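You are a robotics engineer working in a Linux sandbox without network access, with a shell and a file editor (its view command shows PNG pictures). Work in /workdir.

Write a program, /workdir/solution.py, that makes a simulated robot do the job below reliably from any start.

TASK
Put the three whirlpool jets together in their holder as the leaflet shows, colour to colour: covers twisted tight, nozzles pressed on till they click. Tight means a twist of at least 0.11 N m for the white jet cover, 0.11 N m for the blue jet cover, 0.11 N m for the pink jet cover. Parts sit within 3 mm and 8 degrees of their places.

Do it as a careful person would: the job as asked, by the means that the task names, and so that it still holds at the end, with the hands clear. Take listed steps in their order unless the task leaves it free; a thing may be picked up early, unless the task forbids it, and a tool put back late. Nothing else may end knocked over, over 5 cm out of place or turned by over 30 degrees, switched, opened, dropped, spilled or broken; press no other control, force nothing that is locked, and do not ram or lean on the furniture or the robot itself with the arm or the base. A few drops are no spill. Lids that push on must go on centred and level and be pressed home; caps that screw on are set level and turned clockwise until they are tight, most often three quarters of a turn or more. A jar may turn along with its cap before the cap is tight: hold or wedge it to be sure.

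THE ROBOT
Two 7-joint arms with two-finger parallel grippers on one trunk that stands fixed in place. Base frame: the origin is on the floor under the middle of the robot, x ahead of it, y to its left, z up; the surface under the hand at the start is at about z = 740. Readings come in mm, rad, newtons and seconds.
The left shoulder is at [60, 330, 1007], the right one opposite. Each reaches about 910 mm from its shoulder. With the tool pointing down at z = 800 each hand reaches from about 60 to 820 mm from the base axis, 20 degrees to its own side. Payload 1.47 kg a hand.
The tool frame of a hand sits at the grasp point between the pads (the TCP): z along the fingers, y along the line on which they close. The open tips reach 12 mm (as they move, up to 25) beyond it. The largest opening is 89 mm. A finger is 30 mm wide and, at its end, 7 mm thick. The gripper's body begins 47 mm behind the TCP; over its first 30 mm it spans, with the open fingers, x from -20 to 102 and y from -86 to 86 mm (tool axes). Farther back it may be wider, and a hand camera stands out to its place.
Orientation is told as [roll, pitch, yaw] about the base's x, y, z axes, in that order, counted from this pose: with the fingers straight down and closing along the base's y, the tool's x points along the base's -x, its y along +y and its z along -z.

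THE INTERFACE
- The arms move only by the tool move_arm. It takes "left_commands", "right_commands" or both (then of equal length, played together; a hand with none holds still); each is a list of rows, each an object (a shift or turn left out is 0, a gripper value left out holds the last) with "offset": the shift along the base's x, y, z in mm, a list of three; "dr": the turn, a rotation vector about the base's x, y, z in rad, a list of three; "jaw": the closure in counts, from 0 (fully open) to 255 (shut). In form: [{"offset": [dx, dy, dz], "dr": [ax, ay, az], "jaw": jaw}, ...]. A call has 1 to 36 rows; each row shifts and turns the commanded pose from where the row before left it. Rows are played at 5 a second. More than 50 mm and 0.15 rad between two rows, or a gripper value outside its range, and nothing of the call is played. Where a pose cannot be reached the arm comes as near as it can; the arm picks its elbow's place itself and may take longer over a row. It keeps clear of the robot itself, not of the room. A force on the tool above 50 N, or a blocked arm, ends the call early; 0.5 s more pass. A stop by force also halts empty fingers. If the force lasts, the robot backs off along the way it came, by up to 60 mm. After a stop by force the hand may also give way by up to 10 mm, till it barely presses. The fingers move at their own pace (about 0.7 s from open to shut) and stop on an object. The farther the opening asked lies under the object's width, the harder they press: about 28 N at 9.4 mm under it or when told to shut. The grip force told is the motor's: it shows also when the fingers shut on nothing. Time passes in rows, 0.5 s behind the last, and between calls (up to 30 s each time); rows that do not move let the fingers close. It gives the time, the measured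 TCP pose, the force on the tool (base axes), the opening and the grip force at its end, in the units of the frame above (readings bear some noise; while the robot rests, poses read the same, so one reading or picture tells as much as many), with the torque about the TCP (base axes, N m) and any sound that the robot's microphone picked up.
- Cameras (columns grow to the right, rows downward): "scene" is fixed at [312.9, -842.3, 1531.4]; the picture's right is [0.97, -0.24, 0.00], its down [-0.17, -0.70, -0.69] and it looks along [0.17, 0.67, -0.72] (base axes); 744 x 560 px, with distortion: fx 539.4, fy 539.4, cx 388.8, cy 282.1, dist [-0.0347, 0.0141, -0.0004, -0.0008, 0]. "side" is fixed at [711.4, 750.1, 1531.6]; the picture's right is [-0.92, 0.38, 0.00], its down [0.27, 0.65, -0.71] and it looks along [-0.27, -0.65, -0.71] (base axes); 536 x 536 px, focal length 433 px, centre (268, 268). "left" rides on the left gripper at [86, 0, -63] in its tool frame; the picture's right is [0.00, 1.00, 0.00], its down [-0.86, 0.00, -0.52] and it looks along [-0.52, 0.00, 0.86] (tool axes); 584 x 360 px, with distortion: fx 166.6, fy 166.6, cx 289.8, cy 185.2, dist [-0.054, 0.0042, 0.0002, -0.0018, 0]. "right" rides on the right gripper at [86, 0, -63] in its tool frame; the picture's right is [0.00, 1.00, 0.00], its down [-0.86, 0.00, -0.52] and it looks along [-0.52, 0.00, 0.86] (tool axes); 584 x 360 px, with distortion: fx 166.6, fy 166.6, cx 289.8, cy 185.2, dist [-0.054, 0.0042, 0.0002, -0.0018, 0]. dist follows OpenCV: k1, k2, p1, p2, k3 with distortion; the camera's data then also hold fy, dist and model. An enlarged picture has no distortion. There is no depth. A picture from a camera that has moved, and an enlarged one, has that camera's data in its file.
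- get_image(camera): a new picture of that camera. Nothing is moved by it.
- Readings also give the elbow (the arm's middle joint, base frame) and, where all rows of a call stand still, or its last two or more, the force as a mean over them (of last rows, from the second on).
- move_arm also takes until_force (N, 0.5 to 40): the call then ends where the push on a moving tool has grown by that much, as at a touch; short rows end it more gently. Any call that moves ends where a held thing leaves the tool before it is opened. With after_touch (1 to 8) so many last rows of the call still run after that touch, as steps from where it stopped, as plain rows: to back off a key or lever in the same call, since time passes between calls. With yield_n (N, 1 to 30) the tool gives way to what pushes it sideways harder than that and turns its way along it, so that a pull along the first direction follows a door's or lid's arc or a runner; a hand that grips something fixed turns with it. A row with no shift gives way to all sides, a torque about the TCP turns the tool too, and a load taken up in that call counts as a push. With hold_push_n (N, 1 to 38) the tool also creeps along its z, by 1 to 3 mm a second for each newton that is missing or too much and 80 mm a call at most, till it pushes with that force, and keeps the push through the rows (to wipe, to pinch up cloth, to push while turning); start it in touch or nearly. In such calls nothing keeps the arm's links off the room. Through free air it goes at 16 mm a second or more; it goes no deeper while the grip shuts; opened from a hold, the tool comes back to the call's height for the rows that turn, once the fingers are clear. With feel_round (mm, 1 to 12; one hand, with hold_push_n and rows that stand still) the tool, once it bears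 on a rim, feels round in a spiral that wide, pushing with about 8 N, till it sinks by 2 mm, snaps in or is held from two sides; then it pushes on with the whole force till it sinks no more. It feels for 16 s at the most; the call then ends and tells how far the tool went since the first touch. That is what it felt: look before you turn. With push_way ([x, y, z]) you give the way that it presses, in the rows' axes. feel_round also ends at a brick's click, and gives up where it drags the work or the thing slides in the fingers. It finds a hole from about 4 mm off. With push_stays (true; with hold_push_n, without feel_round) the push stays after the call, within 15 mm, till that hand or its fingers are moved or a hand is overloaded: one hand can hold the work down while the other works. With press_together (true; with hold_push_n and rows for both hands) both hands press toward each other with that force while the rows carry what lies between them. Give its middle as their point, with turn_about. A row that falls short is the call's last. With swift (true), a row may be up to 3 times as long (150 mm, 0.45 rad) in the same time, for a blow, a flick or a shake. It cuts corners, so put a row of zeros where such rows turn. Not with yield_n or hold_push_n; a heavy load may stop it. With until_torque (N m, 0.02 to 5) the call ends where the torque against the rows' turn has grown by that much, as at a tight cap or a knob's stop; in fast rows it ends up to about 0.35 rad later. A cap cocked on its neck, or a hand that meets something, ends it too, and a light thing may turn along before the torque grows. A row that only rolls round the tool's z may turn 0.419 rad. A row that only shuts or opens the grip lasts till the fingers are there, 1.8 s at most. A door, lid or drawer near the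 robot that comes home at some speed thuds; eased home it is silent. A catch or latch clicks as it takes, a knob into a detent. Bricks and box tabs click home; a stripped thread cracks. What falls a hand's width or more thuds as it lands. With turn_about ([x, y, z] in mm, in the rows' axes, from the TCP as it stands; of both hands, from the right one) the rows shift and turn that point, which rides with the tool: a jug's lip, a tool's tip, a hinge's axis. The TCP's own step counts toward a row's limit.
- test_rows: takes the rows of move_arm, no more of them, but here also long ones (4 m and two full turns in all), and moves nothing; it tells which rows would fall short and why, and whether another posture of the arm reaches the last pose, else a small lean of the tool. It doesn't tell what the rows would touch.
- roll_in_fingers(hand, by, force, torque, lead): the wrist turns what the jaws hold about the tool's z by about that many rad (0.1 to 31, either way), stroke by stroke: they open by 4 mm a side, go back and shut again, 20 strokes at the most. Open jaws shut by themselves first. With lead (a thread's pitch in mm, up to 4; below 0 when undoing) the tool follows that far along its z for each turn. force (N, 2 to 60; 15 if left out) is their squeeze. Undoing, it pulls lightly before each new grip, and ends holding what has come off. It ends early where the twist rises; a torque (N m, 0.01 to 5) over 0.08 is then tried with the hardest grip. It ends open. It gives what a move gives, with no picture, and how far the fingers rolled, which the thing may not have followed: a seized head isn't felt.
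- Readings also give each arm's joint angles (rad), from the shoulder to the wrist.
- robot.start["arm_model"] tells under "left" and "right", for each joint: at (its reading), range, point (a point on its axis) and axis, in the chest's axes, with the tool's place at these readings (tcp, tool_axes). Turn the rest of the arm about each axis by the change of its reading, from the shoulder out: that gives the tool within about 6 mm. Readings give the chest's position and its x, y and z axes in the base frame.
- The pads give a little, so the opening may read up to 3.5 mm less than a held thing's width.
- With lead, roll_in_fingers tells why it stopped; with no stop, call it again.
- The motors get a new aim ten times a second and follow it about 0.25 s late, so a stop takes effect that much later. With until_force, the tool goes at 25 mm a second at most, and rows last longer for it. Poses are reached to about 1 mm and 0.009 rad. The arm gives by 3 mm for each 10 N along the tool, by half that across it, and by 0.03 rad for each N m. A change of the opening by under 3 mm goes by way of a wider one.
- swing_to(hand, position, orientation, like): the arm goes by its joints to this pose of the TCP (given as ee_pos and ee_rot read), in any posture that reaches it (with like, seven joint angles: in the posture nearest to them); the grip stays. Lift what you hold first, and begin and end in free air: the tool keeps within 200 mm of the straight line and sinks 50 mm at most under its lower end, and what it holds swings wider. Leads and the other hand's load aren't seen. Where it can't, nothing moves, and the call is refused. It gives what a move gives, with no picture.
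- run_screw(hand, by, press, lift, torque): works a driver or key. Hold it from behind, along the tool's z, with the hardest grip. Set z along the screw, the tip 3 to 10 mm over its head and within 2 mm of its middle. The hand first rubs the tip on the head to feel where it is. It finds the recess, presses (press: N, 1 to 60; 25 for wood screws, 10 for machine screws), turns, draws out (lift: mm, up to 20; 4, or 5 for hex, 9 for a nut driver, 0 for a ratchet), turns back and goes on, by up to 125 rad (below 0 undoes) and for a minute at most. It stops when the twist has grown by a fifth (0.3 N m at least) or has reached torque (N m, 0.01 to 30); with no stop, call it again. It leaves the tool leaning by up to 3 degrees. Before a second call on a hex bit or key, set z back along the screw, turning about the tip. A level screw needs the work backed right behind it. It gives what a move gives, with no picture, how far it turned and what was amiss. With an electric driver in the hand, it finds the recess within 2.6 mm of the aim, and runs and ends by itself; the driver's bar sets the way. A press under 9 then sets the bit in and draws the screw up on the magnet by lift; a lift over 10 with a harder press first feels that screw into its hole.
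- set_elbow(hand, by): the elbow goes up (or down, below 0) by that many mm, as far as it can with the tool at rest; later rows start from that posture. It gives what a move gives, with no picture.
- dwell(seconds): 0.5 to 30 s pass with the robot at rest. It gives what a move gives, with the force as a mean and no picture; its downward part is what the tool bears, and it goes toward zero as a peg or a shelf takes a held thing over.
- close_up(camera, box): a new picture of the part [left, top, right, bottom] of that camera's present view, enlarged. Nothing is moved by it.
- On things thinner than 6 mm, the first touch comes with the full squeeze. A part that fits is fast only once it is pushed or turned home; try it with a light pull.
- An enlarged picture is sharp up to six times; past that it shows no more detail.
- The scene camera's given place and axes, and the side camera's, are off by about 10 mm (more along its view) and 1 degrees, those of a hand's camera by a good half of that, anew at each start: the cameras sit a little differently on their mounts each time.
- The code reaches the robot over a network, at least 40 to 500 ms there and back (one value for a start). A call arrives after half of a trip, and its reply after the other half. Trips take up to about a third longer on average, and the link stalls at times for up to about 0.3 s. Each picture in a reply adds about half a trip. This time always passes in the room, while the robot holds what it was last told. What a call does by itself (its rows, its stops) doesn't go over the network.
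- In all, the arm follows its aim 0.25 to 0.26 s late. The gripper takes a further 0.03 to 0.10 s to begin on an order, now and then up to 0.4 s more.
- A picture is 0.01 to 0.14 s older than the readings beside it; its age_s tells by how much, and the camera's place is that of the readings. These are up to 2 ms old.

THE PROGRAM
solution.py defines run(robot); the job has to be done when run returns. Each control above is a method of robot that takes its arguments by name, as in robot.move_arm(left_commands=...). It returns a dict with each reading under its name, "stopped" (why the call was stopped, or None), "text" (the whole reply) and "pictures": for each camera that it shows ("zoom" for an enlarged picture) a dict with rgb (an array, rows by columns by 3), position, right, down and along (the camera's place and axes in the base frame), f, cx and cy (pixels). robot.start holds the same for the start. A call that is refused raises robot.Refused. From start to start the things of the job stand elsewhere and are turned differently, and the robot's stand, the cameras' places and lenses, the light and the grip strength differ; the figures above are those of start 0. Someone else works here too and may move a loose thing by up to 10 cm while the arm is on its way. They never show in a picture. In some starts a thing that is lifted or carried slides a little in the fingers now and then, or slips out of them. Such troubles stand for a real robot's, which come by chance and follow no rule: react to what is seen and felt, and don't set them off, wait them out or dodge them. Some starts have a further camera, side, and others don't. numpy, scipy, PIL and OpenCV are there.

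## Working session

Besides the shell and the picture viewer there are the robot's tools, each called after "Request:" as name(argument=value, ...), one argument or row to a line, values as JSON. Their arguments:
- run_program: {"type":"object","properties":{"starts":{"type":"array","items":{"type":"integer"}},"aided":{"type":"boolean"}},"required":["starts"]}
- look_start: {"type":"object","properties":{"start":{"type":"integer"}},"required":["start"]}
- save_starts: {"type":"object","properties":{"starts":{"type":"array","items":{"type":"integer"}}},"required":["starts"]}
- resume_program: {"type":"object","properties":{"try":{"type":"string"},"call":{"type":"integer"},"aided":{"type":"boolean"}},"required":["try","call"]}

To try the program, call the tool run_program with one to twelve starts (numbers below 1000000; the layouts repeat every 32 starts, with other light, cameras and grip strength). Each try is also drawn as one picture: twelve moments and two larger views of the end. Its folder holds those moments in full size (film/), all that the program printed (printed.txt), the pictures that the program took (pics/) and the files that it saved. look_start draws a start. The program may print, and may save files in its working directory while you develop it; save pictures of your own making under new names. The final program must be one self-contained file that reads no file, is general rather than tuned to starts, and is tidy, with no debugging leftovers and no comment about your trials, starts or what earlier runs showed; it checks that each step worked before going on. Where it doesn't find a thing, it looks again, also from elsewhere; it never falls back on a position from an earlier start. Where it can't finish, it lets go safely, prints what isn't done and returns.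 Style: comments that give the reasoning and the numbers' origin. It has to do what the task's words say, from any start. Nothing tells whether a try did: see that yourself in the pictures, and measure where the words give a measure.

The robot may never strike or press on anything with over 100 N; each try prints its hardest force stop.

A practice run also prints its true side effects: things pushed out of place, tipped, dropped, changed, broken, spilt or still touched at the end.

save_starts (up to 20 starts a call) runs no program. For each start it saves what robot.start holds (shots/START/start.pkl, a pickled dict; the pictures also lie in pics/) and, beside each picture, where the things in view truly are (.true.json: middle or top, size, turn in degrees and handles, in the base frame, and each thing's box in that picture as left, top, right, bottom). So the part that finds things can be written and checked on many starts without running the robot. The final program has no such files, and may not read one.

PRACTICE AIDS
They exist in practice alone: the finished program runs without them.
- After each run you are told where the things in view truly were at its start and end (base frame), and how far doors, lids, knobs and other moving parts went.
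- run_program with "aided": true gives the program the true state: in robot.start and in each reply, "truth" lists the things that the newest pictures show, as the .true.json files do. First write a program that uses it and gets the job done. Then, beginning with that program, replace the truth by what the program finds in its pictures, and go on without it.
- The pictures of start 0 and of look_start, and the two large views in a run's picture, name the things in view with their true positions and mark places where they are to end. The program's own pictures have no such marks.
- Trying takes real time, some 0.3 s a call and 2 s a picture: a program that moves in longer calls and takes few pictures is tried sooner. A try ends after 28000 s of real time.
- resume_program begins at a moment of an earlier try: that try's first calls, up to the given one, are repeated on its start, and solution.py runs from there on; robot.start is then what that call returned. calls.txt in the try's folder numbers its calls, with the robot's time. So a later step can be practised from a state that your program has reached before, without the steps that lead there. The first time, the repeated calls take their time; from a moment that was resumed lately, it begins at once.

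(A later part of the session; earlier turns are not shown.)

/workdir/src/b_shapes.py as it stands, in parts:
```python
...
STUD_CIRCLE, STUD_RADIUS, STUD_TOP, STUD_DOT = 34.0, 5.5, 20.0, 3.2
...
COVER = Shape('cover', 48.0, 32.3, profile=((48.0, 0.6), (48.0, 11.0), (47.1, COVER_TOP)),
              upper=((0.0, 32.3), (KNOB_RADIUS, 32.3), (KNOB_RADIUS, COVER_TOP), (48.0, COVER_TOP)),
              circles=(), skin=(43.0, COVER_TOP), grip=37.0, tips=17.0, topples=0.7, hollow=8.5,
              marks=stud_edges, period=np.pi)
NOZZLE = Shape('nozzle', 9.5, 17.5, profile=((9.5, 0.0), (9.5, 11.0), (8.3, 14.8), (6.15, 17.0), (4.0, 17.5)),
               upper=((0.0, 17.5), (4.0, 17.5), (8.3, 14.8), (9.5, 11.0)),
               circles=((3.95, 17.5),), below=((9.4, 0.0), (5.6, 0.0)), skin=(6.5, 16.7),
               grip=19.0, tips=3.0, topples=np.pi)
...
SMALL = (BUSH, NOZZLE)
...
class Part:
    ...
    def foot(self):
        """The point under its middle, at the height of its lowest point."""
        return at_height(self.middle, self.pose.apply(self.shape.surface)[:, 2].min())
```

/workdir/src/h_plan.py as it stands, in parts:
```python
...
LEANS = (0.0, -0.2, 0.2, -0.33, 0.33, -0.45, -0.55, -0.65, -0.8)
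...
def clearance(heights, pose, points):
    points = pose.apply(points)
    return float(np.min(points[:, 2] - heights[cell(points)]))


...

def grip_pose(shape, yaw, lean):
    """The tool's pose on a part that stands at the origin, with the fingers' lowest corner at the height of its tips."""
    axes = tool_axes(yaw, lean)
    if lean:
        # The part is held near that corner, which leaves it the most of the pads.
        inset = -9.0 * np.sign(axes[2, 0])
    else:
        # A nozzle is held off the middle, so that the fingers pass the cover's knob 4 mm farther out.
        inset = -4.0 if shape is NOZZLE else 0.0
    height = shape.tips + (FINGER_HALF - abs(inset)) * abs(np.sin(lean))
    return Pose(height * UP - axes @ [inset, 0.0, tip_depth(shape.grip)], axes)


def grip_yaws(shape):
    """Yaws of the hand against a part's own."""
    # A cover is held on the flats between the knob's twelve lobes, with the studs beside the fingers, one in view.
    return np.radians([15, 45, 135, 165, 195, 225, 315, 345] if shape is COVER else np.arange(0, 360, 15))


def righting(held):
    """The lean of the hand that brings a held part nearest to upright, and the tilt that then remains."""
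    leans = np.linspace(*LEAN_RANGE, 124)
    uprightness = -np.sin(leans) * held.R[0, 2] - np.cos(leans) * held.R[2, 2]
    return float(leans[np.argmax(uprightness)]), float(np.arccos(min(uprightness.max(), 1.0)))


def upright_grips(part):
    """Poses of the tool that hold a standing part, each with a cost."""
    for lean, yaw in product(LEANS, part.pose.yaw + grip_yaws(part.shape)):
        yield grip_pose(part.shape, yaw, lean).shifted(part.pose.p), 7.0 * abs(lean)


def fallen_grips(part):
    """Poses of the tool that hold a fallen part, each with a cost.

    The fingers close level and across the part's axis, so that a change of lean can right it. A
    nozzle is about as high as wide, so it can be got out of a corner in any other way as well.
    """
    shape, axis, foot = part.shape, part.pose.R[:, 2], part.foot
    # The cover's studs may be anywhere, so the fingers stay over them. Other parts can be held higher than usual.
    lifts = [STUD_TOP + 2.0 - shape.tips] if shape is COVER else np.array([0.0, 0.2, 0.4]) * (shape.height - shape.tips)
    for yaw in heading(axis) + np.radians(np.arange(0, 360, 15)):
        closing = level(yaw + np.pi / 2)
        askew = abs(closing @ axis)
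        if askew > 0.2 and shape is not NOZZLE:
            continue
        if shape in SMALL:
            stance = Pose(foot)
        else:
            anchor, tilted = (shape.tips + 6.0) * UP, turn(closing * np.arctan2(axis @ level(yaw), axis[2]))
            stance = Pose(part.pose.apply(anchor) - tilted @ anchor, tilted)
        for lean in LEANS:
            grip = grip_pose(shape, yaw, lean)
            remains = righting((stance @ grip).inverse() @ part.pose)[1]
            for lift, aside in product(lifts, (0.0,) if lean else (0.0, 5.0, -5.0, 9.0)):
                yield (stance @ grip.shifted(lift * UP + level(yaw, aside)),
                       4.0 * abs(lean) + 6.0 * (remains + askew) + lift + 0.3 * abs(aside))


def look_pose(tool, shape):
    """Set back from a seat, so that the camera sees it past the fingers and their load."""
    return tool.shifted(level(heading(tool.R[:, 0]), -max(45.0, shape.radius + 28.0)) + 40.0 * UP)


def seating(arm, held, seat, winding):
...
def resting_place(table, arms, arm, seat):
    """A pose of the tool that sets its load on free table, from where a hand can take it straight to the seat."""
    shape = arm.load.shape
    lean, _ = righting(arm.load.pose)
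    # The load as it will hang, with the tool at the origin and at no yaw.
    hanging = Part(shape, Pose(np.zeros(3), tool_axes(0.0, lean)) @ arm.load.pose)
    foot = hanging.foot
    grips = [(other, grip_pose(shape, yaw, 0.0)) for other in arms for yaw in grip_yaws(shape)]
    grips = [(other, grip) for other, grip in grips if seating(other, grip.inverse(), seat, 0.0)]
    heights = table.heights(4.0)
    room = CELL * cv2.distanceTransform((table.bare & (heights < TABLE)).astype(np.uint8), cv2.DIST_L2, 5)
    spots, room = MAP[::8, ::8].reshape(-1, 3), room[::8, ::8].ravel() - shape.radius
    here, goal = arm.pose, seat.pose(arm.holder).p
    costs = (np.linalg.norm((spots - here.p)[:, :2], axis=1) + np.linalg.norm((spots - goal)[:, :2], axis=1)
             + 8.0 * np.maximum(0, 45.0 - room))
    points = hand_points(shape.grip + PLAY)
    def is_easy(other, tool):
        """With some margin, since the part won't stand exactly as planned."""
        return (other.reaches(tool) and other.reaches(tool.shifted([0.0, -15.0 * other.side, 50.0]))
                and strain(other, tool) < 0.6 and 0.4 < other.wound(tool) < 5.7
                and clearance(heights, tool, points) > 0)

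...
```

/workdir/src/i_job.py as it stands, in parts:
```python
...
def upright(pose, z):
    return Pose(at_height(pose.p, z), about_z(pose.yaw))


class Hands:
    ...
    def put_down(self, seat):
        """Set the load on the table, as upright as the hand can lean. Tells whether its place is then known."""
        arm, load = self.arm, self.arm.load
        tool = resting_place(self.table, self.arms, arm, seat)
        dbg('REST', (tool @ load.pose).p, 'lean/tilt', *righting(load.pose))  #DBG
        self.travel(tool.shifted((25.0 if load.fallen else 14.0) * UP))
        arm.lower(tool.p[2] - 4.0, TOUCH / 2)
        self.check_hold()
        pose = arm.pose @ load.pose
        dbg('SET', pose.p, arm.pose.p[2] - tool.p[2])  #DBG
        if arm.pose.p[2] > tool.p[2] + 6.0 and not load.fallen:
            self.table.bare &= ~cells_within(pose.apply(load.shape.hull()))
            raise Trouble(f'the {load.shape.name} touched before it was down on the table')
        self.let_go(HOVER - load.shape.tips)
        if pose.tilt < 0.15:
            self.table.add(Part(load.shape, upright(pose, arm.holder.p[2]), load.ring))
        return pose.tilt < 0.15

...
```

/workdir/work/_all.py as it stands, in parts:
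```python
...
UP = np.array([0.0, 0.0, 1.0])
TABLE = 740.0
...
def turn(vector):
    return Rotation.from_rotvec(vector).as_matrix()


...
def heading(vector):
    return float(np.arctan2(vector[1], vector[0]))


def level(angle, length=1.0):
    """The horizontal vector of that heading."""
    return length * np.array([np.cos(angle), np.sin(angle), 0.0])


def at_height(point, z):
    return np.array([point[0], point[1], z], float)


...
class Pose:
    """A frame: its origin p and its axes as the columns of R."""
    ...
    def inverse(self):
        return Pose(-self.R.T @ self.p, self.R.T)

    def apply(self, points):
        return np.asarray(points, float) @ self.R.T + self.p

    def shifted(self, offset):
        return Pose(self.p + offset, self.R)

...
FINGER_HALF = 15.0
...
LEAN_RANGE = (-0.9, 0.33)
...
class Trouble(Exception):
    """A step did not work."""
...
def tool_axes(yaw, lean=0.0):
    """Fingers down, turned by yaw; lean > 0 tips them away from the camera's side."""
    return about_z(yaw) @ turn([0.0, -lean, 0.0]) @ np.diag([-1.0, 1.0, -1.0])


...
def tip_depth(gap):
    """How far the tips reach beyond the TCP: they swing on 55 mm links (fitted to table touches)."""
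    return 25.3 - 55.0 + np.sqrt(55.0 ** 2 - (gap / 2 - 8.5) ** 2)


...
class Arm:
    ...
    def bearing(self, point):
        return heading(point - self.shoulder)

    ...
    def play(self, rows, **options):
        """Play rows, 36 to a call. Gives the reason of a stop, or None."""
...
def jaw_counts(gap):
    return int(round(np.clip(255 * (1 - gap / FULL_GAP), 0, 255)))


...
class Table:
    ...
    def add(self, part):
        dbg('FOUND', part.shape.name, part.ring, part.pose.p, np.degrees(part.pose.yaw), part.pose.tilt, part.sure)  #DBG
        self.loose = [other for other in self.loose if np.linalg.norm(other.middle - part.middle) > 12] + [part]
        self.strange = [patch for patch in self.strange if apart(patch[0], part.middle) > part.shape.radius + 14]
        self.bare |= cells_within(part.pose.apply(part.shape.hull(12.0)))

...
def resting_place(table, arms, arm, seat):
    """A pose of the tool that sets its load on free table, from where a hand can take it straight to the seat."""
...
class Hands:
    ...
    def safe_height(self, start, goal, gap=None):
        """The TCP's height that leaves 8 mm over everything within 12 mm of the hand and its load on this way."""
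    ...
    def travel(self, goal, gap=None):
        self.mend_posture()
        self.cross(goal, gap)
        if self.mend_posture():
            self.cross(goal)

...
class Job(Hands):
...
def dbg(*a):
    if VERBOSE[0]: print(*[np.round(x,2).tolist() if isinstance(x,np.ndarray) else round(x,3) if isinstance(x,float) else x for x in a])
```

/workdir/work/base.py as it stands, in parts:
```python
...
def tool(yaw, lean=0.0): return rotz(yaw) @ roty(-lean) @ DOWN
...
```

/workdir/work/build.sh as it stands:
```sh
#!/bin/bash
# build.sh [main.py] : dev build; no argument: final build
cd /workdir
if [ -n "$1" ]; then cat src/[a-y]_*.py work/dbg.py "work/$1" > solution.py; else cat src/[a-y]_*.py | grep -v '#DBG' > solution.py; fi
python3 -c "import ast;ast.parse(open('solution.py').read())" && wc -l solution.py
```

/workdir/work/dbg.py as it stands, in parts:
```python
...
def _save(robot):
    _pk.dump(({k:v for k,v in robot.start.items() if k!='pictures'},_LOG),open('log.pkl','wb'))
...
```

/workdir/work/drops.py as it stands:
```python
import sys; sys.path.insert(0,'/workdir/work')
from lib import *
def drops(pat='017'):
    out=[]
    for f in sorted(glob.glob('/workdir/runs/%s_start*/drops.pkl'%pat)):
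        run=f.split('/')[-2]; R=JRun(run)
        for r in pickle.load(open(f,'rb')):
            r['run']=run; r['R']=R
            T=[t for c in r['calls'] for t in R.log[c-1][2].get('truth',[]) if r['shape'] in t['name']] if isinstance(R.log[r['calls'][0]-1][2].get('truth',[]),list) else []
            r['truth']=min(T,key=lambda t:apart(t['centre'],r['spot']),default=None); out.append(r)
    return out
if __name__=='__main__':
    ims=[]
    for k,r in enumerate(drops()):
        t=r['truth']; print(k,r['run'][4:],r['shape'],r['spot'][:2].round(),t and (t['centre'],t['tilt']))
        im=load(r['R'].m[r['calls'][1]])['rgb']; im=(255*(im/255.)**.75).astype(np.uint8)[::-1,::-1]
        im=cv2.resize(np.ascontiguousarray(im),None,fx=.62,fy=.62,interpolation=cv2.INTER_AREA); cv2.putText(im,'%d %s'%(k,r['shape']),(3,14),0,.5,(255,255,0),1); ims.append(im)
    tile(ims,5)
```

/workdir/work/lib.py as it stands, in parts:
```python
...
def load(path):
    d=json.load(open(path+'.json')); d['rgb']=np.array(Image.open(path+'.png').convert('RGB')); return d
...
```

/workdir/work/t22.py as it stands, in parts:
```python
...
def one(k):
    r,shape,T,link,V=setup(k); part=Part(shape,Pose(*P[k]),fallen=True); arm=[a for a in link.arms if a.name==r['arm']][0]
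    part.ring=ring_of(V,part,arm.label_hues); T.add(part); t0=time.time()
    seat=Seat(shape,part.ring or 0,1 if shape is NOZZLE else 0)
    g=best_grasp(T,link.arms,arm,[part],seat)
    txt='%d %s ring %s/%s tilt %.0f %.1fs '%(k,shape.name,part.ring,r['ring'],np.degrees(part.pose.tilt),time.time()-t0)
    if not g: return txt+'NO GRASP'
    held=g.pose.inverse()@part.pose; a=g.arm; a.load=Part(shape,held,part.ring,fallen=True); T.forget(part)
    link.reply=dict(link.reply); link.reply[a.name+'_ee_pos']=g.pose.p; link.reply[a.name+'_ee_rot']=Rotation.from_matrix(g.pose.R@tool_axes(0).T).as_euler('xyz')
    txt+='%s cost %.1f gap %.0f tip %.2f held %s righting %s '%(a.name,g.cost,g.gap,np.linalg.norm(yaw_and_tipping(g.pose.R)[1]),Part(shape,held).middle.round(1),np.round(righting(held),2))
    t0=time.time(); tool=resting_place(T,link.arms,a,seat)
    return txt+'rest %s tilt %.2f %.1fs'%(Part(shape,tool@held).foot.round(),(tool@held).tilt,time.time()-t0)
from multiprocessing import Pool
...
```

```bash
cd /workdir; python3 - <<'E'
p='work/t22.py'; s=open(p).read()
s=s.replace("    t0=time.time(); tool=resting_place(T,link.arms,a,seat)\n","    t0=time.time()\n    try: tool=resting_place(T,link.arms,a,seat)\n    except Trouble: return txt+'NO REST %.0fs'%(time.time()-t0)\n")
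open(p,'w').write(s)
E
python3 work/t22.py
```

```text
0 bush ring None/None tilt 1 1.9s left cost 13.8 gap 30 tip 0.20 held [-8.7  0.  23.7] righting [-0.22  0.01] rest [404. -80. 741.] tilt 0.01 0.6s
1 bush ring None/None tilt 1 1.5s left cost 11.2 gap 30 tip 0.00 held [ 0.  -0.  22.5] righting [0.   0.02] rest [404. -64. 741.] tilt 0.02 1.0s
2 impeller ring None/None tilt 37 0.2s left cost 11.6 gap 30 tip 0.45 held [ 9.8  0.  29.4] righting [0.2 0. ] rest [596. 272. 741.] tilt 0.00 0.6s
3 impeller ring None/None tilt 45 0.5s left cost 10.3 gap 30 tip 0.78 held [-0.   0.  28.3] righting [0. 0.] rest [ 388. -112.  741.] tilt 0.00 0.6s
4 impeller ring None/None tilt 1 1.5s left cost 11.0 gap 30 tip 0.02 held [-0.  -0.2 28.3] righting [0.   0.02] rest [388.  64. 741.] tilt 0.02 0.7s
5 nozzle ring 2/2 tilt 175 2.1s right cost 32.5 gap 33 tip 0.33 held [ 9.6  0.  26.9] righting [-0.9   1.98] NO REST 9s
6 nozzle ring 2/2 tilt 0 2.3s right cost 24.6 gap 26 tip 0.00 held [-4.  -0.  19.5] righting [-0.01  0.  ] rest [404.  96. 739.] tilt 0.00 0.1s
7 nozzle ring 0/0 tilt 90 2.2s right cost 38.2 gap 26 tip 0.33 held [ 8.4  0.  23.7] righting [-0.9   0.84] NO REST 12s
8 nozzle ring 2/2 tilt 2 2.6s left cost 13.7 gap 33 tip 0.20 held [ 8.   0.  20.5] righting [0.23 0.01] rest [676.  96. 740.] tilt 0.01 0.1s
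9 nozzle ring 2/2 tilt 1 1.7s left cost 10.4 gap 33 tip 0.00 held [-4.   0.  19.4] righting [0.01 0.01] rest [404. 160. 740.] tilt 0.01 0.0s
10 nozzle ring 2/0 tilt 1 1.9s right cost 19.5 gap 33 tip 0.20 held [-9.2  0.  26.3] righting [-0.22  0.01] rest [660.  32. 739.] tilt 0.01 0.1s
11 nozzle ring 0/0 tilt 0 2.1s left cost 10.5 gap 33 tip 0.00 held [-4.  -0.  19.5] righting [0. 0.] rest [404.  16. 740.] tilt 0.00 0.1s
12 nozzle ring 1/1 tilt 177 2.2s NO GRASP
13 nozzle ring 2/2 tilt 142 1.5s right cost 28.1 gap 33 tip 0.00 held [-9.  -0.  18.4] righting [-0.9   1.71] rest [ 692. -112.  739.] tilt 1.71 0.2s
14 nozzle ring 2/2 tilt 142 1.3s right cost 28.1 gap 33 tip 0.00 held [-9.   0.  18.4] righting [-0.9   1.72] rest [ 692. -112.  739.] tilt 1.72 0.2s
15 nozzle ring 0/0 tilt 2 1.7s right cost 13.8 gap 33 tip 0.20 held [ 8.  -0.  20.6] righting [0.22 0.02] rest [ 516. -304.  739.] tilt 0.02 0.1s
16 cover ring 2/2 tilt 8 0.6s right cost 15.4 gap 51 tip 0.14 held [-0.   0.  30.2] righting [0. 0.] rest [372.  80. 739.] tilt 0.00 0.1s
17 cover ring 0/0 tilt 27 0.1s right cost 17.6 gap 51 tip 0.13 held [11.5  0.  31.8] righting [0.33 0.  ] rest [ 708. -176.  739.] tilt 0.00 0.1s
18 cover ring 1/1 tilt 26 0.1s left cost 16.4 gap 51 tip 0.46 held [-0.  -0.  30.2] righting [0. 0.] rest [564. 240. 740.] tilt 0.00 0.0s
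19 housing ring 0/0 tilt 9 0.7s left cost 11.4 gap 20 tip 0.15 held [ 0.  0. 23.] righting [0. 0.] rest [372. 176. 740.] tilt 0.00 0.0s
20 housing ring 1/1 tilt 11 0.6s left cost 10.4 gap 20 tip 0.19 held [ 0.  0. 23.] righting [0. 0.] rest [372. 112. 740.] tilt 0.00 0.0s
21 bush ring None/None tilt 1 1.3s left cost 12.9 gap 30 tip 0.20 held [-8.9  0.  25. ] righting [-0.22  0.01] rest [404. 128. 740.] tilt 0.01 0.6s
22 bush ring None/None tilt 1 1.8s left cost 16.4 gap 30 tip 0.33 held [-9.6  0.  27. ] righting [-0.33  0.02] rest [404. -16. 740.] tilt 0.02 0.6s
```

```bash
cd /workdir; python3 - <<'E'
p='src/h_plan.py'
s=open(p).read()
a=s.index("def grip_pose(shape"); b=s.index("def grip_yaws(")
s=s[:a]+'''def grip_pose(shape, yaw, lean, inset=None):
    """The tool's pose on a part that stands at the origin, with the fingers' lowest corner at the height of its tips.

    inset is the part's place along the pads' width.
    """
    axes = tool_axes(yaw, lean)
    if inset is None:
        # A leaning hand holds a part near that corner, which leaves it the most of the pads. A nozzle
        # is always held off the middle, so that the fingers pass the cover's knob 4 mm farther out.
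        inset = 9.0 * np.sign(lean) if lean else -4.0 * (shape is NOZZLE)
    height = shape.tips + FINGER_HALF * abs(np.sin(lean)) - inset * np.sin(lean)
    return Pose(height * UP - axes @ [inset, 0.0, tip_depth(shape.grip)], axes)


'''+s[b:]
a=s.index("def righting(held)"); b=s.index("def upright_grips(")
s=s[:a]+'''def righting(shape, held):
    """The lean of the hand that brings a held part nearest to upright.

    Gives that lean, the part as it then hangs with the tool at the origin and at no yaw, and how far
    the fingers then reach below it.
    """
    leans = np.linspace(*LEAN_RANGE, 124)
    lean = leans[np.argmax(-np.sin(leans) * held.R[0, 2] - np.cos(leans) * held.R[2, 2])]
    hanging = Part(shape, Pose(np.zeros(3), tool_axes(0.0, lean)) @ held)
    return lean, hanging, max(0.0, hanging.foot[2] + tip_depth(shape.grip) * np.cos(lean) + FINGER_HALF * abs(np.sin(lean)))


'''+s[b:]
a=s.index("def fallen_grips(part)"); b=s.index("def look_pose(")
s=s[:a]+'''def fallen_grips(part):
    """Poses of the tool that hold a fallen part, each with a cost.

    The fingers close level and across the part's axis, so that a change of lean can right it. A
    nozzle is about as high as wide, so it can be got out of a corner in any other way as well.
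    """
    shape, axis, foot = part.shape, part.pose.R[:, 2], part.foot
    # The cover's studs may be anywhere, so the fingers stay over them. Other parts can be held higher than usual.
    lifts = [STUD_TOP + 2.0 - shape.tips] if shape is COVER else np.array([0.0, 0.2, 0.4]) * (shape.height - shape.tips)
    insets = (-9.0, -4.0, 0.0, 4.0, 9.0) if shape in SMALL else (None,)
    for yaw in heading(axis) + np.radians(np.arange(0, 360, 15)):
        closing = level(yaw + np.pi / 2)
        askew = abs(closing @ axis)
        if askew > 0.2 and shape is not NOZZLE:
            continue
        if shape in SMALL:
            stance = Pose(foot)
        else:
            anchor, tilted = (shape.tips + 6.0) * UP, turn(closing * np.arctan2(axis @ level(yaw), axis[2]))
            stance = Pose(part.pose.apply(anchor) - tilted @ anchor, tilted)
        for lean, inset, lift in product(LEANS, insets, lifts):
            pose = stance @ grip_pose(shape, yaw, lean, inset).shifted(lift * UP)
            held = pose.inverse() @ part.pose
            # How far the pads reach onto the straight stretch that they squeeze.
            straight = (0.0, shape.profile[1][1] if shape in SMALL else shape.height)
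            overlap = tip_depth(shape.grip) - held.apply(np.outer(straight, UP))[:, 2].min()
            if overlap > 3.0:
                _, hanging, fall = righting(shape, held)
                yield pose, 4.0 * abs(lean) + 6.0 * (hanging.pose.tilt + askew) + 0.5 * fall + max(0.0, 8.0 - overlap)


'''+s[b:]
s=s.replace("""    lean, _ = righting(arm.load.pose)
    # The load as it will hang, with the tool at the origin and at no yaw.
    hanging = Part(shape, Pose(np.zeros(3), tool_axes(0.0, lean)) @ arm.load.pose)
    foot = hanging.foot
""","""    lean, hanging, fall = righting(shape, arm.load.pose)
    foot = hanging.foot - fall * UP
""")
s=s.replace("""                and clearance(heights, tool, points) > 0)""","""                and clearance(heights, tool.shifted(2.0 * UP), points) > 0)""")
open(p,'w').write(s)
p='src/b_shapes.py'; s=open(p).read()
s=s.replace("""        return at_height(self.middle, self.pose.apply(self.shape.surface)[:, 2].min())
""","""        axis = self.pose.R[:, 2]
        corners = self.shape.upper + ((self.shape.radius, 0.0),)
        return at_height(self.middle, self.pose.p[2] + min(z * axis[2] - r * np.hypot(*axis[:2]) for r, z in corners))
""")
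open(p,'w').write(s)
p='src/i_job.py'; s=open(p).read()
s=s.replace("'lean/tilt', *righting(load.pose))","'lean/tilt/fall', righting(load.shape, load.pose)[0], (tool @ load.pose).tilt, righting(load.shape, load.pose)[2])")
open(p,'w').write(s)
p='work/t22.py'; s=open(p).read()
s=s.replace("np.round(righting(held),2)","np.round(righting(shape,held)[::2],2)")
open(p,'w').write(s)
E
python3 work/t22.py
```

```text
0 bush ring None/None tilt 1 2.0s left cost 14.2 gap 30 tip 0.00 held [-9.   0.  22.5] righting [-0.02  0.  ] rest [404. -80. 741.] tilt 0.01 0.5s
1 bush ring None/None tilt 1 2.4s left cost 12.3 gap 30 tip 0.00 held [-9.   0.  22.5] righting [0. 0.] rest [404. -64. 741.] tilt 0.02 0.8s
2 impeller ring None/None tilt 37 0.3s left cost 11.6 gap 30 tip 0.45 held [ 9.8  0.  29.4] righting [0.2 0. ] rest [596. 272. 741.] tilt 0.00 0.8s
3 impeller ring None/None tilt 45 0.2s left cost 10.3 gap 30 tip 0.78 held [-0.   0.  28.3] righting [0. 0.] rest [ 388. -112.  741.] tilt 0.00 0.5s
4 impeller ring None/None tilt 1 0.8s left cost 11.0 gap 30 tip 0.02 held [-0.  -0.2 28.3] righting [0. 0.] rest [388.  64. 741.] tilt 0.02 0.5s
5 nozzle ring 2/2 tilt 175 5.3s right cost 27.2 gap 33 tip 0.20 held [-9.3 -0.  24. ] righting [-0.9  0. ] rest [676.  64. 739.] tilt 1.96 0.1s
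6 nozzle ring 2/2 tilt 0 3.3s right cost 24.5 gap 26 tip 0.00 held [-9.   0.  19.5] righting [-0.01  0.  ] rest [404.  96. 739.] tilt 0.00 0.0s
7 nozzle ring 0/0 tilt 90 2.5s NO GRASP
8 nozzle ring 2/2 tilt 2 3.1s right cost 13.5 gap 33 tip 0.00 held [-9.  -0.  19.2] righting [-0.03  0.  ] rest [404.  96. 739.] tilt 0.01 0.2s
9 nozzle ring 2/2 tilt 1 3.1s left cost 10.4 gap 33 tip 0.00 held [-9.   0.  19.4] righting [0.01 0.  ] rest [404. 160. 740.] tilt 0.01 0.1s
10 nozzle ring 2/0 tilt 1 2.0s right cost 18.4 gap 33 tip 0.20 held [-9.2  0.  24.1] righting [0.18 0.  ] rest [660.  32. 739.] tilt 0.00 0.1s
11 nozzle ring 0/0 tilt 0 2.3s left cost 10.5 gap 33 tip 0.00 held [-4.  -0.  19.5] righting [0. 0.] rest [404.  16. 740.] tilt 0.00 0.1s
12 nozzle ring 1/1 tilt 177 5.7s NO GRASP
13 nozzle ring 2/2 tilt 142 4.1s right cost 25.5 gap 33 tip 0.20 held [-9.4  0.  23.2] righting [-0.9  0. ] rest [676. -80. 739.] tilt 1.45 0.1s
14 nozzle ring 2/2 tilt 142 3.5s right cost 26.6 gap 33 tip 0.00 held [-9.   0.  18.4] righting [-0.9  0. ] rest [ 692. -112.  739.] tilt 1.72 0.1s
15 nozzle ring 0/0 tilt 2 1.8s right cost 13.0 gap 33 tip 0.00 held [ 9.  -0.  19.3] righting [0.02 0.  ] rest [ 516. -304.  739.] tilt 0.02 0.1s
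16 cover ring 2/2 tilt 8 0.3s right cost 10.4 gap 51 tip 0.14 held [-0.   0.  30.2] righting [0. 0.] rest [372.  80. 739.] tilt 0.00 0.0s
17 cover ring 0/0 tilt 27 0.1s right cost 12.7 gap 51 tip 0.13 held [11.5  0.  31.8] righting [0.33 0.  ] rest [ 708. -176.  739.] tilt 0.00 0.1s
18 cover ring 1/1 tilt 26 0.1s left cost 11.4 gap 51 tip 0.46 held [-0.  -0.  30.2] righting [0. 0.] rest [564. 240. 740.] tilt 0.00 0.0s
19 housing ring 0/0 tilt 9 0.6s left cost 11.4 gap 20 tip 0.15 held [ 0.   0.  30.2] righting [0. 0.] rest [372. 176. 740.] tilt 0.00 0.0s
20 housing ring 1/1 tilt 11 0.6s left cost 10.4 gap 20 tip 0.19 held [ 0.   0.  30.2] righting [0. 0.] rest [372. 112. 740.] tilt 0.00 0.0s
21 bush ring None/None tilt 1 1.3s left cost 13.2 gap 30 tip 0.00 held [-9.  -0.  23.8] righting [-0.02  0.  ] rest [404. 128. 740.] tilt 0.01 0.6s
22 bush ring None/None tilt 1 2.0s left cost 28.5 gap 23 tip 0.20 held [-3.9  0.  24.7] righting [-0.19  0.  ] rest [404. -16. 740.] tilt 0.01 0.5s
```

```bash
cd /workdir; python3 - <<'E'
p='src/h_plan.py'
s=open(p).read()
s=s.replace("""                yield pose, 4.0 * abs(lean) + 6.0 * (hanging.pose.tilt + askew) + 0.5 * fall + max(0.0, 8.0 - overlap)
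""","""                yield pose, (4.0 * abs(lean) + 6.0 * (hanging.pose.tilt + askew) + 0.5 * fall + 0.2 * lift
                             + 0.1 * abs(inset or 0.0) + 0.7 * max(0.0, 8.0 - overlap))
""")
s=s.replace("if overlap > 3.0:","if overlap > 2.0:")
open(p,'w').write(s)
E
cat > work/m8.py <<'E'
# drops chosen parts over the holder, then lets the normal recovery work
_approach=Job.approach; _DROPPED=set(); _RNG=[]
def _dropping(self,seat):
    arm=self.arm
    if not _RNG:
        st=self.link.robot.start; _RNG.append(np.random.default_rng(int(abs(st['left_ee_pos'][0]*10)+abs(st['right_ee_pos'][1]*10))+_SEED))
    rng=_RNG[0]
    if seat not in _DROPPED:
        _DROPPED.add(seat)
        if rng.random()<_P[seat.shape.name]:
            for _ in range(200):
                spot=arm.holder.apply([rng.uniform(-85,70),rng.uniform(-200,200),0])
                if arm.side*spot[1]>-120: break
            a=rng.uniform(0,7); R=tool_axes(arm.bearing(spot)+arm.side*np.clip(arm.winding,.8,5.4))
            A=Pose(at_height(spot-level(a,60),TABLE),R); B=Pose(at_height(spot+level(a,40),TABLE),R); z=self.safe_height(A,B)
            self.travel(Pose(at_height(A.p,z),R))
            rows=[{'offset':level(a,25).tolist()} for _ in range(4)]; rows[2]['jaw']=jaw_counts(arm.gap+14)
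            arm.play(rows); arm.aim=arm.pose
            dbg('DROP',seat.shape.name,spot); print('test drop',seat.shape.name,spot.round())
            raise Trouble('test drop')
    return _approach(self,seat)
Job.approach=_dropping
_SEED=0; _P=dict(housing=.25,bush=.35,impeller=.35,cover=.35,nozzle=.5)
_run=run
def run(robot):
    try: _run(robot)
    finally: _save(robot)
E
python3 work/t22.py 5 7 13 19 22; bash work/build.sh m8.py
```

```text
5 nozzle ring 2/2 tilt 175 5.0s right cost 28.1 gap 33 tip 0.20 held [-9.3 -0.  24. ] righting [-0.9  0. ] rest [676.  64. 739.] tilt 1.96 0.1s
7 nozzle ring 0/0 tilt 90 2.3s left cost 43.0 gap 26 tip 0.33 held [-8.4 -0.  23.7] righting [0.33 0.  ] rest [660. -96. 741.] tilt 1.12 0.1s
13 nozzle ring 2/2 tilt 142 4.0s right cost 26.3 gap 33 tip 0.20 held [-4.   0.  25.1] righting [-0.9  0. ] rest [ 692. -112.  739.] tilt 1.39 0.2s
19 housing ring 0/0 tilt 9 0.6s left cost 11.4 gap 20 tip 0.15 held [ 0.  0. 23.] righting [0. 0.] rest [372. 176. 740.] tilt 0.00 0.0s
22 bush ring None/None tilt 1 2.6s left cost 17.2 gap 30 tip 0.20 held [-0.3  0.  26.8] righting [-0.19  0.  ] rest [404. -16. 740.] tilt 0.01 0.5s
2006 solution.py
```

Request:
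run_program(
  starts=[36,39,40,46,33,37],
)

```text
start 36: the program ran to its end; ended at 697 s after 408 calls; force stops 0; side effects: none; picture: runs/018_start36/film.png
truly, at the start (base frame, mm): white jet housing middle [567.0, 473.0, 756.0], turned 107.0 degrees; ceramic bush middle [668.0, -68.0, 744.0], turned -179.0 degrees; impeller middle [446.0, 62.0, 752.0], turned -67.0 degrees; blue jet housing middle [443.0, 333.0, 756.0], turned 107.0 degrees; ceramic bush middle [443.0, 173.0, 744.0], turned 88.0 degrees; impeller middle [655.0, 57.0, 752.0], turned -155.0 degrees; pink jet housing middle [703.0, 356.0, 756.0], turned 13.0 degrees; ceramic bush middle [782.0, 238.0, 744.0], turned 67.0 degrees; impeller middle [691.0, 220.0, 752.0], turned -167.0 degrees; white jet cover middle [647.0, -392.0, 756.0], turned 78.0 degrees; white nozzle middle [748.0, -279.0, 749.0], turned -176.0 degrees; white nozzle middle [685.0, -131.0, 749.0], turned 16.0 degrees; blue jet cover middle [483.0, -466.0, 756.0], turned 157.0 degrees; blue nozzle middle [714.0, -71.0, 749.0], turned -171.0 degrees; blue nozzle middle [688.0, -241.0, 749.0], turned -82.0 degrees; pink jet cover middle [331.0, -240.0, 756.0], turned -4.0 degrees
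truly, at the end (base frame, mm): white jet housing middle [546.0, 125.0, 764.0], turned -90.0 degrees; ceramic bush middle [550.0, 125.0, 756.0], turned 125.0 degrees; impeller middle [446.0, 62.0, 752.0], turned -67.0 degrees; blue jet housing middle [546.0, 0.0, 764.0], turned -90.0 degrees; ceramic bush middle [539.0, 96.0, 756.0], turned 178.0 degrees; impeller middle [655.0, 57.0, 752.0], turned -155.0 degrees; pink jet housing middle [546.0, -126.0, 764.0], turned -90.0 degrees; ceramic bush middle [550.0, -125.0, 756.0], turned -47.0 degrees; impeller middle [691.0, 220.0, 752.0], turned -167.0 degrees; white jet cover middle [647.0, -392.0, 756.0], turned 78.0 degrees; white nozzle middle [748.0, -279.0, 749.0], turned -176.0 degrees; white nozzle middle [685.0, -131.0, 749.0], turned 16.0 degrees; blue jet cover middle [483.0, -466.0, 756.0], turned 157.0 degrees; blue nozzle middle [714.0, -71.0, 749.0], turned -171.0 degrees; blue nozzle middle [688.0, -241.0, 749.0], turned -82.0 degrees; pink jet cover middle [331.0, -240.0, 756.0], turned -4.0 degrees
231 s: the housing stopped 4 mm over its seat.
test drop bush [504. 124. 740.]
294 s: test drop.
test drop bush [ 591. -105.  740.]
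445 s: test drop.
681 s: giving up, as no bush was found that a hand can take.
Not done: bush of jet 2, impeller of jet 3, impeller of jet 1, impeller of jet 2, cover of jet 3, cover of jet 1, cover of jet 2, nozzle of jet 3, nozzle of jet 3, nozzle of jet 1, nozzle of jet 1, nozzle of jet 2, nozzle of jet 2

start 39: the program ran to its end; ended at 1551 s after 778 calls; force stops 0; side effects: none; picture: runs/018_start39/film.png
truly, at the start (base frame, mm): white jet housing middle [492.0, 421.0, 756.0], turned 71.0 degrees; ceramic bush middle [426.0, -54.0, 744.0], turned 107.0 degrees; impeller middle [741.0, 136.0, 752.0], turned 139.0 degrees; blue jet housing middle [375.0, 133.0, 756.0], turned 48.0 degrees; ceramic bush middle [660.0, -219.0, 744.0], turned 146.0 degrees; impeller middle [601.0, 144.0, 752.0], turned -106.0 degrees; pink jet housing middle [766.0, 294.0, 756.0], turned 46.0 degrees; ceramic bush middle [655.0, -35.0, 744.0], turned 121.0 degrees; impeller middle [716.0, 40.0, 752.0], turned 59.0 degrees; white jet cover middle [765.0, -404.0, 756.0], turned -175.0 degrees; white nozzle middle [405.0, -177.0, 749.0], turned -25.0 degrees; white nozzle middle [353.0, -173.0, 749.0], turned -149.0 degrees; blue jet cover middle [538.0, -535.0, 756.0], turned -44.0 degrees; blue nozzle middle [676.0, -382.0, 749.0], turned 99.0 degrees; blue nozzle middle [743.0, -211.0, 749.0], turned 128.0 degrees; pink jet cover middle [482.0, -395.0, 756.0], turned -4.0 degrees
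truly, at the end (base frame, mm): white jet housing middle [546.0, 25.0, 764.0], turned -89.0 degrees; ceramic bush middle [551.0, 25.0, 756.0], turned 106.0 degrees; impeller middle [551.0, -225.0, 772.0], turned 96.0 degrees; blue jet housing middle [546.0, -100.0, 764.0], turned -91.0 degrees; ceramic bush middle [551.0, -225.0, 756.0], turned 147.0 degrees; impeller middle [551.0, 25.0, 772.0], turned -90.0 degrees; pink jet housing middle [546.0, -225.0, 764.0], turned -90.0 degrees; ceramic bush middle [550.0, -101.0, 756.0], turned 105.0 degrees; impeller middle [551.0, -101.0, 772.0], turned 119.0 degrees; white jet cover middle [551.0, 25.0, 784.0], turned 90.0 degrees; white nozzle middle [551.0, 59.0, 789.0], turned 171.0 degrees; white nozzle middle [551.0, -9.0, 789.0], turned 45.0 degrees; blue jet cover middle [551.0, -100.0, 784.0], turned -90.0 degrees; blue nozzle middle [551.0, -66.0, 789.0], turned -96.0 degrees; blue nozzle middle [550.0, -134.0, 789.0], turned -172.0 degrees; pink jet cover middle [551.0, -225.0, 784.0], turned 90.0 degrees
test drop housing [ 525. -106.  740.]
135 s: test drop.
254 s: the left hand did not get through: stopped in row 8 (left hand): the held thing left the tool; the commanded pose is now the measured one.
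test drop housing [480.  21. 739.]
354 s: test drop.
test drop housing [590.  10. 739.]
486 s: test drop.
test drop bush [ 588. -208.  739.]
713 s: test drop.
test drop impeller [536. -66. 740.]
786 s: test drop.
test drop cover [502. -66. 739.]
1061 s: test drop.
1192 s: the right hand did not get through: stopped in row 6 (right hand): the held thing left the tool; the commanded pose is now the measured one.
test drop nozzle [ 551. -292.  739.]
1388 s: test drop.
All three jets are put together.

start 40: the program ran to its end; ended at 1608 s after 845 calls; force stops 0; side effects: none; picture: runs/018_start40/film.png
truly, at the start (base frame, mm): white jet housing middle [398.0, 513.0, 756.0], turned 141.0 degrees; ceramic bush middle [346.0, 262.0, 744.0], turned -94.0 degrees; impeller middle [650.0, 89.0, 752.0], turned 173.0 degrees; blue jet housing middle [532.0, 374.0, 756.0], turned -71.0 degrees; ceramic bush middle [717.0, -27.0, 744.0], turned 56.0 degrees; impeller middle [652.0, 210.0, 752.0], turned -146.0 degrees; pink jet housing middle [697.0, 443.0, 756.0], turned 134.0 degrees; ceramic bush middle [702.0, -89.0, 744.0], turned 104.0 degrees; impeller middle [746.0, 129.0, 752.0], turned -150.0 degrees; white jet cover middle [602.0, -390.0, 756.0], turned 2.0 degrees; white nozzle middle [802.0, -295.0, 749.0], turned 113.0 degrees; white nozzle middle [653.0, -248.0, 749.0], turned -31.0 degrees; blue jet cover middle [366.0, -424.0, 756.0], turned 97.0 degrees; blue nozzle middle [506.0, -206.0, 749.0], turned -176.0 degrees; blue nozzle middle [617.0, -307.0, 749.0], turned 113.0 degrees; pink jet cover middle [364.0, -108.0, 756.0], turned 60.0 degrees
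truly, at the end (base frame, mm): white jet housing middle [546.0, 174.0, 764.0], turned -91.0 degrees; ceramic bush middle [550.0, 174.0, 756.0], turned -94.0 degrees; impeller middle [550.0, -76.0, 772.0], turned -168.0 degrees; blue jet housing middle [546.0, 50.0, 764.0], turned -89.0 degrees; ceramic bush middle [551.0, 50.0, 756.0], turned -111.0 degrees; impeller middle [550.0, 174.0, 772.0], turned -146.0 degrees; pink jet housing middle [546.0, -76.0, 764.0], turned -91.0 degrees; ceramic bush middle [550.0, -76.0, 756.0], turned 116.0 degrees; impeller middle [551.0, 49.0, 772.0], turned -135.0 degrees; white jet cover middle [550.0, 174.0, 784.0], turned 90.0 degrees; white nozzle middle [550.0, 140.0, 789.0], turned -146.0 degrees; white nozzle middle [550.0, 208.0, 789.0], turned -91.0 degrees; blue jet cover middle [551.0, 50.0, 784.0], turned -89.0 degrees; blue nozzle middle [550.0, 84.0, 789.0], turned -10.0 degrees; blue nozzle middle [551.0, 16.0, 789.0], turned -19.0 degrees; pink jet cover middle [550.0, -76.0, 784.0], turned 90.0 degrees
test drop bush [536.  61. 738.]
307 s: test drop.
test drop bush [523. 104. 738.]
453 s: test drop.
764 s: the cover is not seen where it was.
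test drop cover [567.  95. 738.]
795 s: test drop.
test drop cover [558. -43. 738.]
942 s: test drop.
test drop nozzle [ 477. -115.  741.]
1256 s: test drop.
All three jets are put together.

start 46: the program ran to its end; ended at 1155 s after 558 calls; force stops 0; side effects: none; picture: runs/018_start46/film.png
truly, at the start (base frame, mm): white jet housing middle [564.0, 462.0, 756.0], turned 79.0 degrees; ceramic bush middle [724.0, -92.0, 744.0], turned -86.0 degrees; impeller middle [690.0, 211.0, 752.0], turned 177.0 degrees; blue jet housing middle [483.0, 250.0, 756.0], turned 59.0 degrees; ceramic bush middle [771.0, -147.0, 744.0], turned -67.0 degrees; impeller middle [707.0, 130.0, 752.0], turned 152.0 degrees; pink jet housing middle [647.0, 321.0, 756.0], turned -54.0 degrees; ceramic bush middle [391.0, 14.0, 744.0], turned 103.0 degrees; impeller middle [770.0, 251.0, 752.0], turned -157.0 degrees; white jet cover middle [800.0, -373.0, 756.0], turned 130.0 degrees; white nozzle middle [702.0, -139.0, 749.0], turned 4.0 degrees; white nozzle middle [708.0, -249.0, 749.0], turned -177.0 degrees; blue jet cover middle [501.0, -511.0, 756.0], turned 89.0 degrees; blue nozzle middle [466.0, 37.0, 749.0], turned -14.0 degrees; blue nozzle middle [435.0, -69.0, 749.0], turned -22.0 degrees; pink jet cover middle [434.0, -288.0, 756.0], turned -93.0 degrees
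truly, at the end (base frame, mm): white jet housing middle [596.0, 75.0, 764.0], turned -90.0 degrees; ceramic bush middle [601.0, 75.0, 756.0], turned -65.0 degrees; impeller middle [690.0, 211.0, 752.0], turned 177.0 degrees; blue jet housing middle [596.0, -50.0, 764.0], turned -90.0 degrees; ceramic bush middle [600.0, -174.0, 756.0], turned -90.0 degrees; impeller middle [707.0, 130.0, 752.0], turned 152.0 degrees; pink jet housing middle [596.0, -175.0, 764.0], turned -90.0 degrees; ceramic bush middle [630.0, 61.0, 759.0], turned 72.0 degrees; impeller middle [770.0, 251.0, 752.0], turned -157.0 degrees; white jet cover middle [800.0, -373.0, 756.0], turned 130.0 degrees; white nozzle middle [702.0, -139.0, 749.0], turned 4.0 degrees; white nozzle middle [708.0, -249.0, 749.0], turned -177.0 degrees; blue jet cover middle [501.0, -511.0, 756.0], turned 89.0 degrees; blue nozzle middle [466.0, 37.0, 749.0], turned -14.0 degrees; blue nozzle middle [435.0, -69.0, 749.0], turned -22.0 degrees; pink jet cover middle [434.0, -288.0, 756.0], turned -93.0 degrees
test drop housing [593. -85. 740.]
139 s: test drop.
test drop bush [637.  61. 740.]
416 s: test drop.
test drop bush [ 579. -232.  738.]
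626 s: test drop.
1150 s: giving up, as no bush was found that a hand can take.
Not done: bush of jet 2, impeller of jet 3, impeller of jet 1, impeller of jet 2, cover of jet 3, cover of jet 1, cover of jet 2, nozzle of jet 3, nozzle of jet 3, nozzle of jet 1, nozzle of jet 1, nozzle of jet 2, nozzle of jet 2

start 33: the program ran to its end; ended at 2161 s after 1036 calls; force stops 0; side effects: none; picture: runs/018_start33/film.png
truly, at the start (base frame, mm): white jet housing middle [533.0, 327.0, 756.0], turned 167.0 degrees; ceramic bush middle [829.0, 104.0, 744.0], turned -94.0 degrees; impeller middle [450.0, -118.0, 752.0], turned 26.0 degrees; blue jet housing middle [729.0, 85.0, 756.0], turned -132.0 degrees; ceramic bush middle [749.0, -216.0, 744.0], turned 64.0 degrees; impeller middle [487.0, -22.0, 752.0], turned -146.0 degrees; pink jet housing middle [665.0, 302.0, 756.0], turned -70.0 degrees; ceramic bush middle [730.0, 201.0, 744.0], turned -169.0 degrees; impeller middle [796.0, 236.0, 752.0], turned 3.0 degrees; white jet cover middle [753.0, -471.0, 756.0], turned -179.0 degrees; white nozzle middle [662.0, -303.0, 749.0], turned 98.0 degrees; white nozzle middle [618.0, -352.0, 749.0], turned 40.0 degrees; blue jet cover middle [444.0, -529.0, 756.0], turned 43.0 degrees; blue nozzle middle [736.0, -38.0, 749.0], turned 175.0 degrees; blue nozzle middle [695.0, -52.0, 749.0], turned 151.0 degrees; pink jet cover middle [436.0, -346.0, 756.0], turned 54.0 degrees
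truly, at the end (base frame, mm): white jet housing middle [596.0, 75.0, 764.0], turned -90.0 degrees; ceramic bush middle [601.0, -50.0, 756.0], turned -53.0 degrees; impeller middle [601.0, -175.0, 772.0], turned -14.0 degrees; blue jet housing middle [596.0, -50.0, 764.0], turned -91.0 degrees; ceramic bush middle [601.0, -175.0, 756.0], turned 25.0 degrees; impeller middle [601.0, 75.0, 772.0], turned -126.0 degrees; pink jet housing middle [596.0, -175.0, 764.0], turned -90.0 degrees; ceramic bush middle [601.0, 75.0, 756.0], turned 168.0 degrees; impeller middle [601.0, -50.0, 772.0], turned 9.0 degrees; white jet cover middle [601.0, 75.0, 784.0], turned 89.0 degrees; white nozzle middle [601.0, 109.0, 789.0], turned 25.0 degrees; white nozzle middle [600.0, 41.0, 789.0], turned 174.0 degrees; blue jet cover middle [601.0, -50.0, 784.0], turned -91.0 degrees; blue nozzle middle [601.0, -16.0, 789.0], turned -155.0 degrees; blue nozzle middle [600.0, -113.0, 758.0], turned -19.0 degrees; pink jet cover middle [601.0, -175.0, 784.0], turned -91.0 degrees
223 s: the housing is not seen where it was.
test drop housing [540. -75. 740.]
279 s: test drop.
test drop bush [638. -96. 740.]
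576 s: test drop.
test drop impeller [585.  -9. 739.]
780 s: test drop.
test drop impeller [ 571. -107.  740.]
927 s: test drop.
test drop cover [627.  63. 739.]
1135 s: test drop.
test drop nozzle [651. 129. 740.]
1393 s: test drop.
test drop nozzle [ 581. -117.  739.]
1672 s: test drop.
2126 s: giving up, as no nozzle was found that a hand can take.
Not done: nozzle of jet 2

start 37: the program ran to its end; ended at 2090 s after 1088 calls; force stops 0; side effects: none; picture: runs/018_start37/film.png
truly, at the start (base frame, mm): white jet housing middle [492.0, 470.0, 756.0], turned 77.0 degrees; ceramic bush middle [602.0, -199.0, 744.0], turned 165.0 degrees; impeller middle [652.0, 312.0, 752.0], turned -156.0 degrees; blue jet housing middle [516.0, 304.0, 756.0], turned 45.0 degrees; ceramic bush middle [718.0, 400.0, 744.0], turned 179.0 degrees; impeller middle [767.0, -11.0, 752.0], turned -55.0 degrees; pink jet housing middle [807.0, 448.0, 756.0], turned -92.0 degrees; ceramic bush middle [771.0, 72.0, 744.0], turned -87.0 degrees; impeller middle [751.0, 267.0, 752.0], turned -154.0 degrees; white jet cover middle [785.0, -334.0, 756.0], turned -63.0 degrees; white nozzle middle [623.0, -355.0, 749.0], turned -148.0 degrees; white nozzle middle [783.0, -84.0, 749.0], turned 75.0 degrees; blue jet cover middle [537.0, -375.0, 756.0], turned -99.0 degrees; blue nozzle middle [749.0, -144.0, 749.0], turned 84.0 degrees; blue nozzle middle [389.0, -19.0, 749.0], turned -127.0 degrees; pink jet cover middle [388.0, -114.0, 756.0], turned -167.0 degrees
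truly, at the end (base frame, mm): white jet housing middle [596.0, 175.0, 764.0], turned -91.0 degrees; ceramic bush middle [601.0, -75.0, 756.0], turned 135.0 degrees; impeller middle [601.0, 175.0, 772.0], turned -177.0 degrees; blue jet housing middle [596.0, 50.0, 764.0], turned -90.0 degrees; ceramic bush middle [601.0, 175.0, 756.0], turned 159.0 degrees; impeller middle [601.0, 50.0, 772.0], turned -34.0 degrees; pink jet housing middle [596.0, -75.0, 764.0], turned -91.0 degrees; ceramic bush middle [601.0, 50.0, 756.0], turned -111.0 degrees; impeller middle [601.0, -75.0, 772.0], turned -96.0 degrees; white jet cover middle [601.0, 175.0, 784.0], turned -90.0 degrees; white nozzle middle [601.0, 209.0, 789.0], turned 152.0 degrees; white nozzle middle [600.0, 141.0, 789.0], turned 150.0 degrees; blue jet cover middle [601.0, 50.0, 784.0], turned 90.0 degrees; blue nozzle middle [749.0, -144.0, 749.0], turned 84.0 degrees; blue nozzle middle [389.0, -19.0, 749.0], turned -127.0 degrees; pink jet cover middle [601.0, -75.0, 784.0], turned -89.0 degrees
test drop housing [636.   8. 740.]
218 s: test drop.
513 s: the left hand did not get through: stopped in row 1 (left hand): the held thing left the tool; the commanded pose is now the measured one.
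569 s: the left hand did not get through: stopped in row 7 (left hand): the held thing left the tool; the commanded pose is now the measured one.
626 s: the left hand did not get through: stopped in row 9 (left hand): the held thing left the tool; the commanded pose is now the measured one.
654 s: the left hand did not get through: stopped in row 5 (left hand): the held thing left the tool; the commanded pose is now the measured one.
test drop cover [616. -58. 739.]
851 s: test drop.
943 s: the right hand did not get through: stopped in row 3 (right hand): the held thing left the tool; the commanded pose is now the measured one.
1080 s: the right hand did not get through: stopped in row 7 (right hand): the held thing left the tool; the commanded pose is now the measured one.
1105 s: the right hand did not get through: stopped in row 7 (right hand): the held thing left the tool; the commanded pose is now the measured one.
test drop nozzle [ 652. -111.  740.]
1208 s: test drop.
test drop nozzle [666.  31. 739.]
1390 s: test drop.
2082 s: giving up, as no nozzle was found that a hand can take.
Not done: nozzle of jet 1, nozzle of jet 2, nozzle of jet 2
```

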